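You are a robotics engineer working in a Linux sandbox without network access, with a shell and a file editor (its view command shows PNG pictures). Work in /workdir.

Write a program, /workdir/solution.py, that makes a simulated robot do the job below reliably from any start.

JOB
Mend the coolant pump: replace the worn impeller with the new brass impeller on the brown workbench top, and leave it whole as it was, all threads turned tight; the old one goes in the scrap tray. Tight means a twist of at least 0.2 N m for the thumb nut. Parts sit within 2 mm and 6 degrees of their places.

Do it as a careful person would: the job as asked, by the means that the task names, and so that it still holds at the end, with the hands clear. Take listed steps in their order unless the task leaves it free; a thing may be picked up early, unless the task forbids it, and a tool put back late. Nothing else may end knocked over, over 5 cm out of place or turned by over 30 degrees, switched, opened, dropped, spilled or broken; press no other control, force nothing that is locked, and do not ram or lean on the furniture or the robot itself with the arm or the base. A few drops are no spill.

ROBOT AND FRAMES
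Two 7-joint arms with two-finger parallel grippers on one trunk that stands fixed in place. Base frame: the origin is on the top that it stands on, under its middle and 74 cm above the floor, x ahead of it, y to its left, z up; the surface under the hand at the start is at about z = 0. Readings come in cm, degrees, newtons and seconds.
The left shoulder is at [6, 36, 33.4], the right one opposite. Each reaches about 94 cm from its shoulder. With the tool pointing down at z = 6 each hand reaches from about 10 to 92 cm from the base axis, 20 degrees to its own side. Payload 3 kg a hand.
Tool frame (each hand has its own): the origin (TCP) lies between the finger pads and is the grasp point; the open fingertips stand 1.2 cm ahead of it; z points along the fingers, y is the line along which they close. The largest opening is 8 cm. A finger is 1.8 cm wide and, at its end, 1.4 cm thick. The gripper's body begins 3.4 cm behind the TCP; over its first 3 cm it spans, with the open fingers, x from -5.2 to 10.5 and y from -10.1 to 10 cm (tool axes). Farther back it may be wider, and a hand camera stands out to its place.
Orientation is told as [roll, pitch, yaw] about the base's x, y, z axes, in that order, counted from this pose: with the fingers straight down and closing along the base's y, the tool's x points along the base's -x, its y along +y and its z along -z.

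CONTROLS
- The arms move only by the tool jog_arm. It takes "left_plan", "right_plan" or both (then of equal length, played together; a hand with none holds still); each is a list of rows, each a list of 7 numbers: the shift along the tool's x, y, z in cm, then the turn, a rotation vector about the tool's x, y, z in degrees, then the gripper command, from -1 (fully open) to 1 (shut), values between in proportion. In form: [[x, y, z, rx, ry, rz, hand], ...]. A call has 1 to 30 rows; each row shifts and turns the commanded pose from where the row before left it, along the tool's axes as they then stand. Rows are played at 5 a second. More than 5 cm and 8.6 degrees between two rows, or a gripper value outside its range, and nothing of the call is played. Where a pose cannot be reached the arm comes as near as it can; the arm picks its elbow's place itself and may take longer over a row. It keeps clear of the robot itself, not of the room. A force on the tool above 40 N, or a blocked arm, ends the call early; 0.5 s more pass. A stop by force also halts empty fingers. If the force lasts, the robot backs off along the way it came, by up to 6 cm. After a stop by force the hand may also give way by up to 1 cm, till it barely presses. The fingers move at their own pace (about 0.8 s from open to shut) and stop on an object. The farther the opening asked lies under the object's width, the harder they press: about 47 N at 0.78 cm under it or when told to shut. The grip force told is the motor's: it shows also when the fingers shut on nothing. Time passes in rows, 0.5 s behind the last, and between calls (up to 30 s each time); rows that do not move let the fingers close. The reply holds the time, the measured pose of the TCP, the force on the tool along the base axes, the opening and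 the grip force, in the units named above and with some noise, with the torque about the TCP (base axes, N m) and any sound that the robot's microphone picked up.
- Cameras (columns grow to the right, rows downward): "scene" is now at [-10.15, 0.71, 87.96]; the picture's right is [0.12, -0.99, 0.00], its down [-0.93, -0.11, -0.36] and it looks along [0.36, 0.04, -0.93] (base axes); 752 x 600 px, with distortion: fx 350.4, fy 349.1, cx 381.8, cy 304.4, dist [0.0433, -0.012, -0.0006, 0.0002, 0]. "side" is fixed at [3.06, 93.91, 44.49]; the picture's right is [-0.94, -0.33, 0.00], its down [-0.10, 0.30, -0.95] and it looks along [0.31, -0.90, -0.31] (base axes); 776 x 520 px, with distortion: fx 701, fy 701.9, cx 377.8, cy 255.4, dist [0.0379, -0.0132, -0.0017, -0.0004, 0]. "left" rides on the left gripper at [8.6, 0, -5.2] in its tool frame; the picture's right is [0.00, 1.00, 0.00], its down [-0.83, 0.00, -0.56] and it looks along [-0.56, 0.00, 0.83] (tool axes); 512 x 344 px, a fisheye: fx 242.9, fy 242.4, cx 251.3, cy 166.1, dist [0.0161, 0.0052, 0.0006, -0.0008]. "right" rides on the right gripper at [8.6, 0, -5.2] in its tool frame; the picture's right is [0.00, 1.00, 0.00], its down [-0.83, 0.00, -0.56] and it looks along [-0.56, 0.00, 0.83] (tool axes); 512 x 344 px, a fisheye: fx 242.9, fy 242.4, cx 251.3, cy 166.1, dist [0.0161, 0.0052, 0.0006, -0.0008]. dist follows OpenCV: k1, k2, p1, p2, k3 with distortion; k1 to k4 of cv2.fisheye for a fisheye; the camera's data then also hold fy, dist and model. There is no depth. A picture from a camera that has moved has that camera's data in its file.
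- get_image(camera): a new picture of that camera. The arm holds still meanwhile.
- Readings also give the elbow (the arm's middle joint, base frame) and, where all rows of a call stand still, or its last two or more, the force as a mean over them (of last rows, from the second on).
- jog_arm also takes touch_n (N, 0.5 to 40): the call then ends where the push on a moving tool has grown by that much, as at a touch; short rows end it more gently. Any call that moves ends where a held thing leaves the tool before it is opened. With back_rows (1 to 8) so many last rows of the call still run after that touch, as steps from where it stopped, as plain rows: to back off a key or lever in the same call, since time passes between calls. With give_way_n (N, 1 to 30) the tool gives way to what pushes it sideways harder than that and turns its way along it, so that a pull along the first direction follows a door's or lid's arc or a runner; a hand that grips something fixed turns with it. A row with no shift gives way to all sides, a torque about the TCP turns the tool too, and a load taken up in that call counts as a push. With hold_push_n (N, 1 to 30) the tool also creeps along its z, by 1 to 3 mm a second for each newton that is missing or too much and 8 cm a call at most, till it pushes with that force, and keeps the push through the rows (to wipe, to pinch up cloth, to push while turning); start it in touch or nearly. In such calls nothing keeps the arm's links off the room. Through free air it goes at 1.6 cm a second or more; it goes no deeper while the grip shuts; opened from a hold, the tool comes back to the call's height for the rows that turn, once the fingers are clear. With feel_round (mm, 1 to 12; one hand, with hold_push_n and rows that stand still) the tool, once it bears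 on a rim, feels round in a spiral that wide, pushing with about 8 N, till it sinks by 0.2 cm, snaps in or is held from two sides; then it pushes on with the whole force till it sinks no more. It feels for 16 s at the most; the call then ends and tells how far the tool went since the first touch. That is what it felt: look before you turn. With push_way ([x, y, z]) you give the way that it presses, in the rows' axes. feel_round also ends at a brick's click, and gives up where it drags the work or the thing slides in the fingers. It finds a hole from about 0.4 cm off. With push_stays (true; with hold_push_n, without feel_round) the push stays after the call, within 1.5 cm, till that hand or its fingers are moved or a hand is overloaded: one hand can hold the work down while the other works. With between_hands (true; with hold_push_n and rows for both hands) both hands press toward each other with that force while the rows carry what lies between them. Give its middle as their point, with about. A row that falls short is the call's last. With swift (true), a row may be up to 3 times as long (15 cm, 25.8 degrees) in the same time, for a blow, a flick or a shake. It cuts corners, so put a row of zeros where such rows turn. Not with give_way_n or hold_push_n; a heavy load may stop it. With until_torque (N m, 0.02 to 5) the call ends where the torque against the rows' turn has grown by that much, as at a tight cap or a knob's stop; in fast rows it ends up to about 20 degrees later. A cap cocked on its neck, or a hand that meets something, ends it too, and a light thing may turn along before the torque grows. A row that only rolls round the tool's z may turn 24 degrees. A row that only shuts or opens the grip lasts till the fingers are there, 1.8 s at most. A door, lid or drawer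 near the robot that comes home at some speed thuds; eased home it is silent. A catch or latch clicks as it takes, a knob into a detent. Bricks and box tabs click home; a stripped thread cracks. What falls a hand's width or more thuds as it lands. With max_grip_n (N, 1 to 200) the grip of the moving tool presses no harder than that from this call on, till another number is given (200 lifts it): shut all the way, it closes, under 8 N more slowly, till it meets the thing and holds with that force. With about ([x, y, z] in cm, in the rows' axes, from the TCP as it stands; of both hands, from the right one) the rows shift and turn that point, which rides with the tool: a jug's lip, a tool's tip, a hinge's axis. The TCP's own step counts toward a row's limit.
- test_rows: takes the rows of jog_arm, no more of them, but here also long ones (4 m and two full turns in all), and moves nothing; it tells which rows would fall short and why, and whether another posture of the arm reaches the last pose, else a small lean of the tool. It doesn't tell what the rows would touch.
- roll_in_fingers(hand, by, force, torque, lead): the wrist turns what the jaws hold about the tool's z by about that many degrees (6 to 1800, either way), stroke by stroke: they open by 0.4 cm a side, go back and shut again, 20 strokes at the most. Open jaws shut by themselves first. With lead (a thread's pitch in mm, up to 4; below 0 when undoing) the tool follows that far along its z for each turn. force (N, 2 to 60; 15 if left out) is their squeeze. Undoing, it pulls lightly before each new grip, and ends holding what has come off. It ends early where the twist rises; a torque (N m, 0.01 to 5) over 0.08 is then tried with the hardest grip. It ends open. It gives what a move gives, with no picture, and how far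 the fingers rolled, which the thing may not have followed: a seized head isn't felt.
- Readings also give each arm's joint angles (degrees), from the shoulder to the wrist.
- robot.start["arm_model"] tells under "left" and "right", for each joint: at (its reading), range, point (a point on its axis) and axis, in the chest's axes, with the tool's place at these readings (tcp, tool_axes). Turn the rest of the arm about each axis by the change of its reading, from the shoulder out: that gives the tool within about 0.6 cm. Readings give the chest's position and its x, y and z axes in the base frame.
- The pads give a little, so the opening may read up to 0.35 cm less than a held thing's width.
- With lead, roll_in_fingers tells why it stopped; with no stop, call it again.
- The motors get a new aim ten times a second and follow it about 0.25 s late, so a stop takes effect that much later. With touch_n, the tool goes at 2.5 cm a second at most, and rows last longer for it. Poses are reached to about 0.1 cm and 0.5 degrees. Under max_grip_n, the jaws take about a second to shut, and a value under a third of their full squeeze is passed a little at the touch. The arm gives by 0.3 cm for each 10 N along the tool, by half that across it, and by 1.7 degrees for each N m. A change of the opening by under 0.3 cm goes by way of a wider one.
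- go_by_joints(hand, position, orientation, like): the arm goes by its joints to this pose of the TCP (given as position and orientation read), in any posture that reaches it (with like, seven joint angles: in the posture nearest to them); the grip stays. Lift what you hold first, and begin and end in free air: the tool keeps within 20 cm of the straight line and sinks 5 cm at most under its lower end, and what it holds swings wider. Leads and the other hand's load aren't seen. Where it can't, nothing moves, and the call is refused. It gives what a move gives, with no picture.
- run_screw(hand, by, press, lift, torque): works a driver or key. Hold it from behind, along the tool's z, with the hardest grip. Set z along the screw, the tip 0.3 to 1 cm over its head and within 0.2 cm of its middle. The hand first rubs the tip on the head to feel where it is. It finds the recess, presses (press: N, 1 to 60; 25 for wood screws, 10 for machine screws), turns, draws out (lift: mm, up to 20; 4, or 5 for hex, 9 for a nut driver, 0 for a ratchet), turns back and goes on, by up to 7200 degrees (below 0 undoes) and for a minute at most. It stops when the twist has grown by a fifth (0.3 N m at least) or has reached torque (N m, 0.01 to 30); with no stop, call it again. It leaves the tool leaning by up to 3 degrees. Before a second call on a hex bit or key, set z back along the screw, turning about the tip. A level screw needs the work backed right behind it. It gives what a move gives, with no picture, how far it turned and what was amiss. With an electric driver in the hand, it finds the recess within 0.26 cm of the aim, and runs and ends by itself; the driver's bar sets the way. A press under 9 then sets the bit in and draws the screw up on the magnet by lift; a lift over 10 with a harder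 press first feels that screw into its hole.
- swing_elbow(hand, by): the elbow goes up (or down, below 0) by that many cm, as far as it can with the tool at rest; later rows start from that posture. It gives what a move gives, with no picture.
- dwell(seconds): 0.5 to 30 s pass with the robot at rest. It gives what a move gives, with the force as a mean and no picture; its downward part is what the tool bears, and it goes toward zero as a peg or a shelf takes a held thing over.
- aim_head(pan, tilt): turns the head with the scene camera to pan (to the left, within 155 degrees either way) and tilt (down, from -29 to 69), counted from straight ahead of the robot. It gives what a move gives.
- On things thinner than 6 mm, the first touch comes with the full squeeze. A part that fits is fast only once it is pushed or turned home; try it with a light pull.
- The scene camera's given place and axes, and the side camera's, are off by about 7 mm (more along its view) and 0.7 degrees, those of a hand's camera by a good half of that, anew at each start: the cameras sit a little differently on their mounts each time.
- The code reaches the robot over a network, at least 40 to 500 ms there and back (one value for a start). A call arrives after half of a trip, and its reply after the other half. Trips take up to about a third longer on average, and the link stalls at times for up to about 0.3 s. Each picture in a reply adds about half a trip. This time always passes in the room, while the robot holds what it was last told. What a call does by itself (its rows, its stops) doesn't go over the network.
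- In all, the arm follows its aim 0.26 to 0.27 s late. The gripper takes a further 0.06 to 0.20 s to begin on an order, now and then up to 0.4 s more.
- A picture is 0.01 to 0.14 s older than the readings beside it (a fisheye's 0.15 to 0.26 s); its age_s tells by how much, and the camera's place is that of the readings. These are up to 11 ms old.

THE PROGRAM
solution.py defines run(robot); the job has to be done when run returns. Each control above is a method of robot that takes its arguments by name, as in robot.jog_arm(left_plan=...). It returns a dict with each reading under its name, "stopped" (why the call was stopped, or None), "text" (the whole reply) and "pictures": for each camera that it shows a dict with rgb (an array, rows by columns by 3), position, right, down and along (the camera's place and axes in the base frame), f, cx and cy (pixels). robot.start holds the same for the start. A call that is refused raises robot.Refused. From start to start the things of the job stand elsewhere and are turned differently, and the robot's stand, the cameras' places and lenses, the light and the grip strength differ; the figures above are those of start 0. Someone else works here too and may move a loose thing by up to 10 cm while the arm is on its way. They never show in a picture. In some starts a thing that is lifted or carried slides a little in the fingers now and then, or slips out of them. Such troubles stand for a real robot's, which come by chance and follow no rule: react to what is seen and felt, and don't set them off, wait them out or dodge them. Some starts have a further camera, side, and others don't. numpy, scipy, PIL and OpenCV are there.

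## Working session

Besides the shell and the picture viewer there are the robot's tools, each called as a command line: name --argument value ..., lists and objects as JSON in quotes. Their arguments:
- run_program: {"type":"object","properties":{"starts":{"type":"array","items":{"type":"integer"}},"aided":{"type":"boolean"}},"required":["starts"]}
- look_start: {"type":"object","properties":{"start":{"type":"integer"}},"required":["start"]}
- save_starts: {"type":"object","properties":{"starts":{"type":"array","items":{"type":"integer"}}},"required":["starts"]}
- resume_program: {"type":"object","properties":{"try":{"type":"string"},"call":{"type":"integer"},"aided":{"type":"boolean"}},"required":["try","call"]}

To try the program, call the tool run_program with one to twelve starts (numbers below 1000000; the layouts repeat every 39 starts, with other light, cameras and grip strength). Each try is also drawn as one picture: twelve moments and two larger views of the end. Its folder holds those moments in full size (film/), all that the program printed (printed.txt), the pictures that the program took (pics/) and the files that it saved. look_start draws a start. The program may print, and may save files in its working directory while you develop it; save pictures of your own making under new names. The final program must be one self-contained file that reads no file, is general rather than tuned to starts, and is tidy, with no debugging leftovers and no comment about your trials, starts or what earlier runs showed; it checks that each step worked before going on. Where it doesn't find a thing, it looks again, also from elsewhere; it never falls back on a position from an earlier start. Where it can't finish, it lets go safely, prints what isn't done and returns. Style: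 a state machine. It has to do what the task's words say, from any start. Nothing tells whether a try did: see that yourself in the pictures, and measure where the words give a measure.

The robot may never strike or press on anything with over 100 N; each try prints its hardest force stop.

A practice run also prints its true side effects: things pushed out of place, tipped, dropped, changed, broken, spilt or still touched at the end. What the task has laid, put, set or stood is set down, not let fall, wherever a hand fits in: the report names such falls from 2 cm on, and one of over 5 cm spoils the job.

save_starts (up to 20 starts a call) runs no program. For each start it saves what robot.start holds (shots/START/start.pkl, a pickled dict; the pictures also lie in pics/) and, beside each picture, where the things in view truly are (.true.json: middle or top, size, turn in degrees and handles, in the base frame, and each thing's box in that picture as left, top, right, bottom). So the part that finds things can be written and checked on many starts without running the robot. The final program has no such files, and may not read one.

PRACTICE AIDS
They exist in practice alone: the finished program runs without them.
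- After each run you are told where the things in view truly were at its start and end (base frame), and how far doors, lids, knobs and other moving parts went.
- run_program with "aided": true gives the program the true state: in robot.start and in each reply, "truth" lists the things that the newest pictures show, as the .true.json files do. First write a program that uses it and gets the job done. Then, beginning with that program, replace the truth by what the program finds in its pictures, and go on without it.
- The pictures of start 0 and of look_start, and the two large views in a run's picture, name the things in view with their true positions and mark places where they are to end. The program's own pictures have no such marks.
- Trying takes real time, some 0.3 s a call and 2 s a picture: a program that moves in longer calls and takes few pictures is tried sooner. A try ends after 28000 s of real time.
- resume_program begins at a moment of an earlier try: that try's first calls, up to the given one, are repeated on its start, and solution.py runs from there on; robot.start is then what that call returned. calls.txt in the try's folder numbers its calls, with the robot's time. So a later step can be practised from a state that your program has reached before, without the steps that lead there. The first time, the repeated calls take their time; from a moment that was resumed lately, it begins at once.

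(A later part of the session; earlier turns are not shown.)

View /workdir/my/a.png

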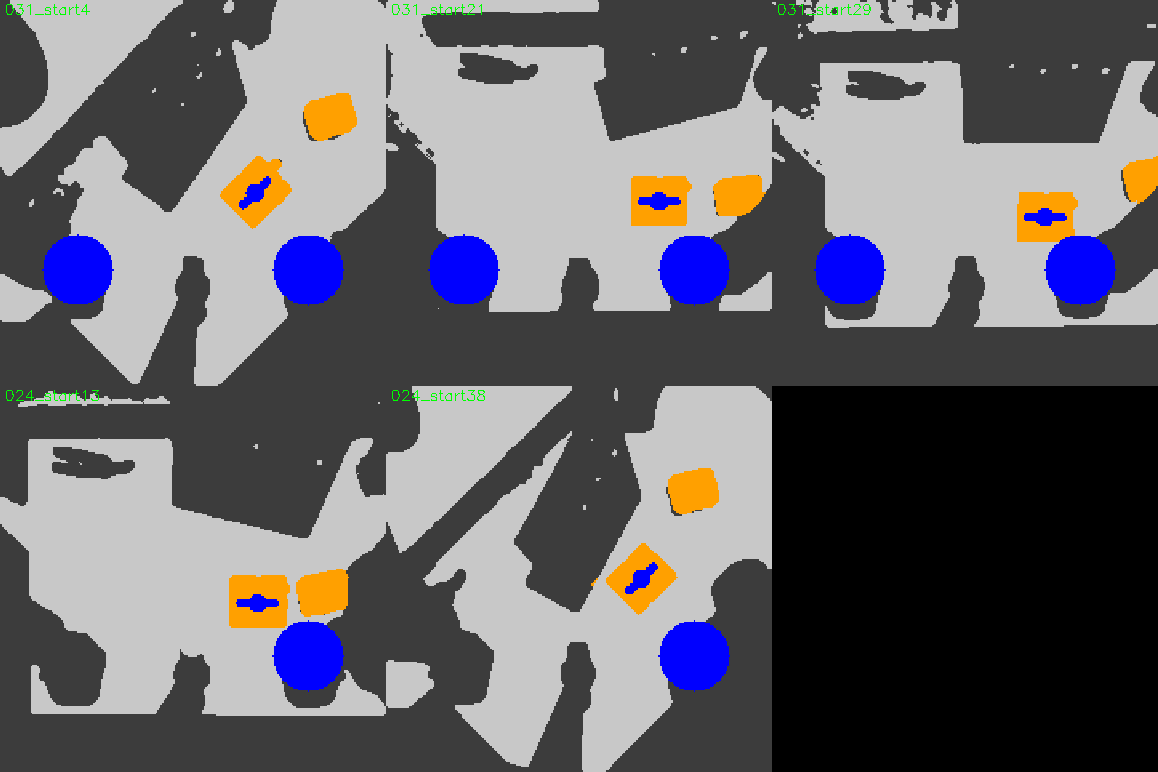

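View /workdir/my/b.png

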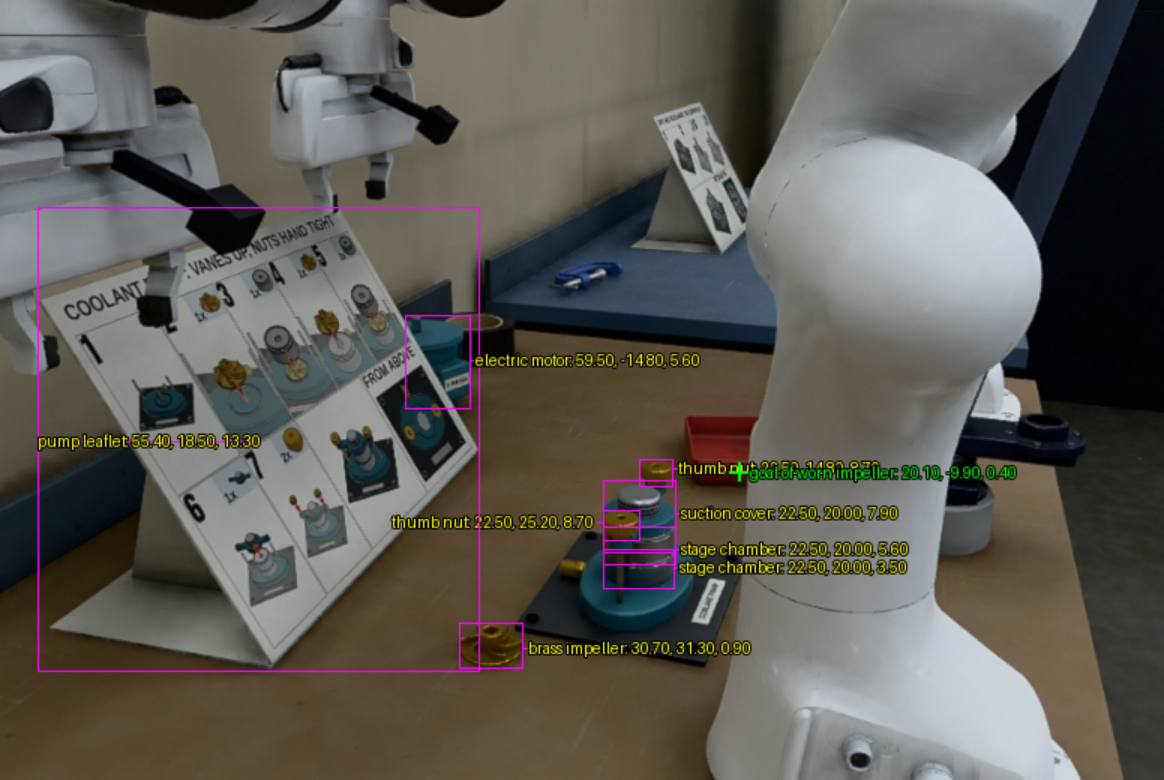

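```bash
cd /workdir; grep "LEAN" runs/030_start17/log.txt | cut -c1-190; cat dev/kin.py | head -50; cat dev/ik.py | head -30
```

```text
LEAN 90 0 True 17 17 [41.98 13.95  1.25 58.3  -0.1   0.2 ] [23.9, 24.0, 4.6, 148.4, -14.6, 8.1, 100.9] [-0.01, -0.01, -0.02] stopped in row 4 (left hand): the force on the tool changed by as
LEAN 90 -20 True 17 17 [ 42.05  13.82   1.47  58.3  -19.9    0.2 ] [-94.1, -34.4, 139.2, 147.0, 13.0, 12.4, 94.7] [-0.01, 0.0, 0.01] stopped in row 3 (left hand): the force on the tool chang
LEAN 90 -30 True 17 17 [ 42.    14.03   1.53  58.4  -30.2   -0.1 ] [-79.0, -44.4, 130.5, 145.4, 17.6, 17.1, 97.9] [0.0, -0.04, 0.02] stopped in row 3 (left hand): the force on the tool passe
LEAN 90 -40 True 17 17 [ 41.73  13.91   2.36  58.4  -39.8    0.1 ] [-67.8, -53.8, 124.9, 143.4, 20.0, 24.7, 101.0] [0.02, 0.01, 0.02] stopped in row 30 (left hand): the force on the tool cha
LEAN 90 -50 True 13 17 [ 42.12  13.93   4.16  58.4  -49.9    0.2 ] [-66.6, -53.1, 122.8, 141.6, -0.7, 31.4, 118.2] [-0.02, 0.02, -0.02] stopped in row 28 (left hand): the force on the tool c
LEAN 90 30 True 17 17 [42.02 14.04  1.52 58.3  30.2  -0.1 ] [-21.0, 33.5, 41.3, 144.7, 25.1, 18.7, 50.7] [-0.01, 0.02, 0.02] stopped in row 4 (left hand): the force on the tool changed by as
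LEAN 90 45 True 17 17 [41.83 13.73  1.51 58.7  45.2  -0.2 ] [-26.0, 38.3, 41.6, 139.9, 36.6, 31.3, 36.1] [-0.01, 0.0, 0.02] stopped in row 3 (left hand): the force on the tool changed by as 
LEAN 90 55 True 17 17 [42.11 14.13  1.71 59.1  55.1   0.4 ] [-27.9, 41.5, 39.2, 135.8, 38.9, 41.7, 31.3] [0.05, -0.04, -0.01] stopped in row 3 (left hand): the force on the tool changed by a
LEAN 90 65 True 17 17 [42.03 13.99  2.8  58.6  64.8   0.1 ] [-29.9, 44.3, 38.1, 132.7, 40.5, 51.5, 28.3] [0.04, 0.0, 0.04] stopped in row 30 (left hand): the force on the tool changed by as 
LEAN 90 75 True 17 17 [42.01 14.16  3.82 58.5  74.7  -0.1 ] [-31.4, 47.8, 36.6, 129.1, 41.4, 61.3, 26.3] [0.04, -0.01, -0.01] stopped in row 29 (left hand): the force on the tool changed by 
LEAN 90 85 True 17 17 [41.89 13.85  4.77 59.   84.8   0.5 ] [-32.2, 52.4, 35.5, 125.4, 42.3, 70.3, 25.2] [0.07, -0.05, -0.01] stopped in row 27 (left hand): the force on the tool changed by 
LEAN -90 0 True 17 17 [  42.03   13.92    1.23 -121.4     0.      0.  ] [6.1, 26.1, 17.3, 146.1, -40.9, 11.5, -59.4] [0.03, 0.04, 0.03] stopped in row 4 (left hand): the force on the tool ch
LEAN -90 -20 True 17 17 [  41.89   14.01    1.48 -121.3   -20.      0.1 ] [-5.6, 27.8, 31.5, 146.7, 25.9, 13.2, -123.5] [0.04, 0.04, -0.03] stopped in row 4 (left hand): the force on the too
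LEAN -90 -30 True 17 17 [  42.     14.19    1.52 -121.5   -30.4    -0.2 ] [-9.8, 29.4, 32.6, 143.2, 39.7, 22.8, -139.6] [-0.02, -0.07, 0.01] stopped in row 3 (left hand): the force on the to
LEAN -90 -40 True 17 17 [  41.92   13.88    2.39 -121.    -40.     -0.4 ] [-12.0, 29.9, 31.6, 140.6, 46.6, 33.2, -147.5] [0.04, -0.06, 0.02] stopped in row 2 (left hand): the force on the to
LEAN -90 -50 True 17 17 [  42.16   14.01    4.11 -121.6   -49.7     0.3 ] [-14.8, 30.0, 30.1, 138.1, 49.4, 44.7, -152.3] [0.06, -0.02, -0.02] stopped in row 28 (left hand): the force on the 
LEAN -90 30 True 17 17 [  41.96   13.82    1.51 -121.4    30.      0.  ] [-8.5, 35.5, 44.3, 138.4, -80.5, 55.1, -18.6] [-0.03, -0.03, 0.02] stopped in row 3 (left hand): the force on the too
LEAN -90 45 True 17 17 [  42.07   14.13    1.52 -121.3    45.1     0.  ] [-1.8, 40.7, 44.9, 134.7, -82.9, 73.7, -12.6] [-0.02, 0.02, -0.01] stopped in row 4 (left hand): the force on the too
LEAN -90 55 True 17 17 [  41.82   14.1     1.62 -121.8    54.6    -0.1 ] [4.1, 44.1, 43.5, 131.9, -83.1, 84.5, -9.9] [-0.08, 0.01, -0.06] stopped in row 3 (left hand): the force on the tool 
LEAN -90 65 True 17 17 [  42.06   13.91    2.78 -121.5    64.8     0.1 ] [10.2, 46.8, 41.6, 128.2, -82.0, 95.3, -8.3] [-0.04, 0.01, 0.01] stopped in row 30 (left hand): the force on the tool
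LEAN -90 75 True 17 17 [  42.14   13.97    6.09 -120.2    74.9     1.3 ] [14.9, 46.3, 40.6, 126.5, -79.9, 105.4, -8.2] [-0.03, -0.02, -0.01] stopped in row 24 (left hand): the arm was blocke
LEAN 90 0 True 17 17 [42.   14.03  1.23 58.5  -0.1  -0.1 ] [18.9, 24.4, 7.7, 148.0, -23.2, 8.4, 107.4] [0.03, 0.02, 0.02] stopped in row 4 (left hand): the force on the tool changed by as mu
LEAN 90 -20 True 17 17 [ 42.    13.88   1.47  58.7  -20.     0.2 ] [-93.7, -34.4, 139.0, 147.0, 13.3, 12.7, 94.9] [0.01, 0.0, -0.02] stopped in row 4 (left hand): the force on the tool chang
LEAN 90 -30 True 17 17 [ 42.11  13.78   1.53  59.   -30.1   -0.2 ] [-79.0, -44.6, 130.4, 144.8, 18.1, 17.9, 98.0] [0.02, -0.02, 0.01] stopped in row 3 (left hand): the force on the tool chan
LEAN 90 -40 True 17 17 [ 41.8   13.88   2.38  58.6  -40.     0.3 ] [-67.8, -54.0, 124.7, 143.1, 19.9, 25.4, 101.2] [0.0, 0.0, 0.02] stopped in row 30 (left hand): the force on the tool chang
LEAN 90 -50 True 14 17 [ 41.87  13.79   4.14  59.   -49.8   -0.5 ] [-65.8, -53.3, 122.7, 141.8, 0.0, 31.3, 118.4] [-0.03, -0.02, 0.0] stopped in row 28 (left hand): the force on the tool cha
LEAN 90 30 True 17 17 [42.01 13.76  1.49 58.7  29.8  -0.1 ] [-20.7, 33.6, 41.5, 144.8, 24.4, 17.9, 52.0] [-0.02, 0.0, -0.01] stopped in row 3 (left hand): the force on the tool changed by as
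LEAN 90 45 True 17 17 [41.69 14.03  1.5  58.5  44.6   0.  ] [-26.5, 38.0, 41.9, 140.4, 35.5, 30.8, 36.8] [0.03, 0.03, 0.01] stopped in row 3 (left hand): the force on the tool changed by as 
LEAN 90 55 True 17 17 [42.27 14.1   1.65 58.6  54.8  -0.1 ] [-29.3, 42.3, 40.4, 135.9, 37.3, 40.7, 32.2] [0.03, -0.01, 0.0] stopped in row 3 (left hand): the force on the tool changed by as 
LEAN 90 65 True 17 17 [41.77 14.03  2.79 59.1  64.7   0.6 ] [-32.1, 45.3, 40.0, 133.4, 38.6, 50.1, 29.6] [0.0, 0.02, -0.01] stopped in row 30 (left hand): the force on the tool changed by as
LEAN 90 75 True 17 17 [41.91 14.1   3.8  58.9  74.6   0.2 ] [-34.6, 49.5, 39.4, 129.8, 39.0, 59.3, 28.0] [0.0, -0.11, -0.04] stopped in row 29 (left hand): the force on the tool changed by a
LEAN 90 0 True 17 17 [42.   14.06  1.24 58.6   0.    0.  ] [-102.4, -31.8, 145.1, 143.3, 62.0, 20.0, 45.0] [0.01, -0.02, -0.01] stopped in row 4 (left hand): the force on the tool passed its
LEAN 90 -20 True 17 17 [ 42.14  13.93   1.45  58.5  -19.9    0.  ] [-86.8, -38.9, 135.6, 145.7, 32.1, 14.7, 80.7] [-0.01, 0.03, 0.0] stopped in row 3 (left hand): the force on the tool chang
LEAN 90 -30 True 17 17 [ 41.93  13.85   1.51  58.6  -30.1    0.1 ] [-76.1, -47.0, 129.4, 144.5, 25.9, 19.1, 92.1] [0.02, -0.05, -0.03] stopped in row 4 (left hand): the force on the tool pas
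LEAN 90 -40 True 17 17 [ 41.99  13.62   2.37  58.4  -40.    -0.1 ] [-68.2, -53.8, 124.9, 142.8, 19.1, 24.9, 101.7] [0.0, -0.01, 0.03] stopped in row 30 (left hand): the force on the tool cha
LEAN 90 -50 True 14 17 [ 41.89  14.12   4.17  58.1  -50.     0.6 ] [-66.0, -53.3, 122.6, 142.1, 0.0, 31.4, 117.7] [-0.01, -0.01, 0.02] stopped in row 28 (left hand): the force on the tool ch
LEAN 90 30 True 17 17 [42.12 13.97  1.49 58.7  30.2  -0.1 ] [-21.6, 33.9, 41.8, 144.6, 23.9, 18.4, 51.9] [0.05, 0.09, -0.02] stopped in row 3 (left hand): the force on the tool changed by as
LEAN 90 45 True 17 17 [41.82 14.13  1.5  58.3  45.   -0.1 ] [-27.4, 38.6, 42.2, 140.1, 34.3, 31.2, 37.2] [0.0, 0.0, 0.0] stopped in row 3 (left hand): the force on the tool changed by as muc
LEAN 90 55 True 17 17 [41.95 13.91  1.66 58.6  54.7   0.  ] [-29.0, 42.1, 40.5, 136.3, 37.8, 40.3, 32.0] [0.11, -0.09, 0.01] stopped in row 4 (left hand): the force on the tool changed by as
LEAN 90 65 True 17 17 [41.77 13.95  2.82 58.4  65.   -0.3 ] [-31.9, 45.2, 39.9, 133.3, 39.1, 50.4, 29.0] [0.02, -0.01, -0.01] stopped in row 30 (left hand): the force on the tool changed by 
LEAN 90 75 True 17 17 [41.9  13.95  3.89 57.8  75.2  -0.9 ] [-34.2, 49.6, 39.1, 129.5, 39.4, 59.9, 27.5] [0.0, -0.02, 0.03] stopped in row 29 (left hand): the force on the tool changed by as
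LEAN 90 85 True 17 17 [41.87 13.97  4.78 57.9  84.8  -0.6 ] [-35.0, 53.9, 37.7, 125.8, 40.0, 68.9, 26.5] [0.11, -0.04, -0.01] stopped in row 27 (left hand): the force on the tool changed by 
LEAN -90 0 True 17 17 [  42.18   13.98    1.25 -121.4    -0.1    -0.1 ] [3.2, 26.7, 19.6, 145.5, -43.3, 12.6, -58.0] [-0.03, -0.06, -0.01] stopped in row 4 (left hand): the force on the tool
LEAN -90 -20 True 17 17 [  42.     13.78    1.48 -121.2   -20.2    -0.1 ] [-6.8, 28.3, 32.4, 146.5, 23.3, 13.3, -121.3] [0.01, -0.05, 0.02] stopped in row 4 (left hand): the force on the too
LEAN -90 -30 True 17 17 [  42.01   14.      1.52 -121.5   -30.      0.1 ] [-11.8, 30.1, 34.6, 143.6, 37.5, 21.3, -137.7] [-0.01, -0.01, 0.01] stopped in row 4 (left hand): the force on the t
LEAN -90 -40 True 17 17 [  42.05   14.08    2.36 -121.5   -39.8     0.1 ] [-14.8, 30.6, 33.8, 140.9, 44.6, 32.0, -146.8] [0.0, -0.01, 0.01] stopped in row 30 (left hand): the force on the to
LEAN -90 -50 True 17 17 [  41.82   13.97    4.2  -121.4   -50.1    -0.1 ] [-17.7, 30.7, 32.7, 138.7, 47.9, 44.0, -151.3] [-0.02, 0.01, 0.0] stopped in row 28 (left hand): the force on the to
LEAN -90 30 True 17 17 [  41.85   14.01    1.51 -121.7    30.      0.1 ] [-12.0, 37.2, 47.4, 138.8, -82.5, 57.1, -18.2] [-0.01, 0.03, -0.03] stopped in row 3 (left hand): the force on the to
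LEAN -90 45 True 17 17 [  41.9    13.89    1.5  -121.3    44.9     0.1 ] [-3.3, 42.0, 46.7, 134.6, -83.6, 75.1, -12.3] [0.0, 0.01, 0.02] stopped in row 3 (left hand): the force on the tool c
LEAN -90 55 True 17 17 [  41.92   14.      1.69 -121.9    54.9    -0.6 ] [3.4, 45.0, 44.3, 131.3, -83.2, 85.8, -10.1] [-0.09, 0.01, 0.04] stopped in row 3 (left hand): the force on the tool 
LEAN -90 65 True 17 17 [  42.18   14.17    2.81 -121.6    65.      0.1 ] [9.4, 47.0, 42.0, 128.5, -82.7, 95.8, -8.3] [0.0, 0.0, -0.04] stopped in row 30 (left hand): the force on the tool ch
LEAN -90 75 True 17 17 [  42.44   14.73    6.84 -121.     74.9     0.7 ] [12.7, 44.9, 41.8, 128.1, -80.5, 105.2, -8.8] [-0.02, 0.0, 0.0] stopped in row 25 (left hand): the arm was blocked (h
LEAN -90 85 True 17 17 [  42.06   14.06   10.94 -119.5    85.1     1.7 ] [17.5, 44.5, 41.1, 125.8, -77.9, 116.0, -9.5] [0.02, -0.01, -0.08] stopped in row 15 (left hand): the arm was blocked
import numpy as np, pickle
from scipy.spatial.transform import Rotation as Rot
from scipy.optimize import least_squares
R0=np.diag([-1.,1,-1])
class Kin:
    def __init__(s,start,hand):
        m=start['arm_model'][hand]
        s.at=np.array(m['at']); s.rng=np.array(m['range'])
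        s.pt=np.array(m['point'])+[0,0,33.4]; s.ax=np.array(m['axis']); s.ax/=np.linalg.norm(s.ax,axis=1)[:,None]
        s.tcp=np.array(m['tcp'])+[0,0,33.4]; s.R=np.array(m['tool_axes']).T
    def fk(s,q):
        R=np.eye(3); t=np.zeros(3); pts=[]
        for i in range(7):
            pts.append(R@s.pt[i]+t)
            Ri=Rot.from_rotvec(s.ax[i]*np.radians(q[i]-s.at[i])).as_matrix()
            t=t+R@(s.pt[i]-Ri@s.pt[i]); R=R@Ri
        return R@s.tcp+t,R@s.R,np.array(pts)
    def ik(s,p,R,q0,w=0.002):
        def f(q):
            a,b,_=s.fk(q)
            return np.r_[a-p,30*Rot.from_matrix(b@R.T).as_rotvec(),w*(q-q0)]
        r=least_squares(f,np.clip(q0,s.rng[:,0]+1,s.rng[:,1]-1),bounds=(s.rng[:,0],s.rng[:,1]))
        return r.x,np.linalg.norm(r.fun[:6])
if __name__=='__main__':
    np.set_printoptions(precision=1,suppress=True)
    st=pickle.load(open('shots/0/start.pkl','rb'))
    k=Kin(st,'right')
    for z in (1,8,15,22):
      for r in (14,16,18,20,22,25,30,70,75,80,83):
        q,e=k.ik(np.array([6+r,-36,z]),R0,np.array([0,0,0,130,0,50,0.]))
        print(z,r,q,round(e,2))
from kin import *
np.set_printoptions(precision=0,suppress=True,linewidth=170)
st=pickle.load(open('/workdir/shots/0/start.pkl','rb'))
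for P in ((36,0,42),(44,0,42)):
  for side,s in (('left',1),('right',-1)):
    k=Kin(st,side)
    for spin in (0,45,90,135):
        z=np.array([0,-s,0.]); x=np.array([np.cos(np.radians(spin)),0,np.sin(np.radians(spin))]); A=np.c_[x,np.cross(z,x),z]
        for q0 in ([20,-10,10,125,60,70,0.],[20,-10,10,125,-60,70,0.]):
            q,e=k.ik(np.array(P,float),A,np.array(q0)); pts=k.fk(q)[2]
            print(P,side,spin,q,round(e,2),'rpy',Rot.from_matrix(A@R0).as_euler('xyz',degrees=True),'elbow',pts[3],'wrist',pts[5],pts[6])
print(Kin(st,'left').pt,Kin(st,'left').ax.round(1),Kin(st,'left').tcp)
```

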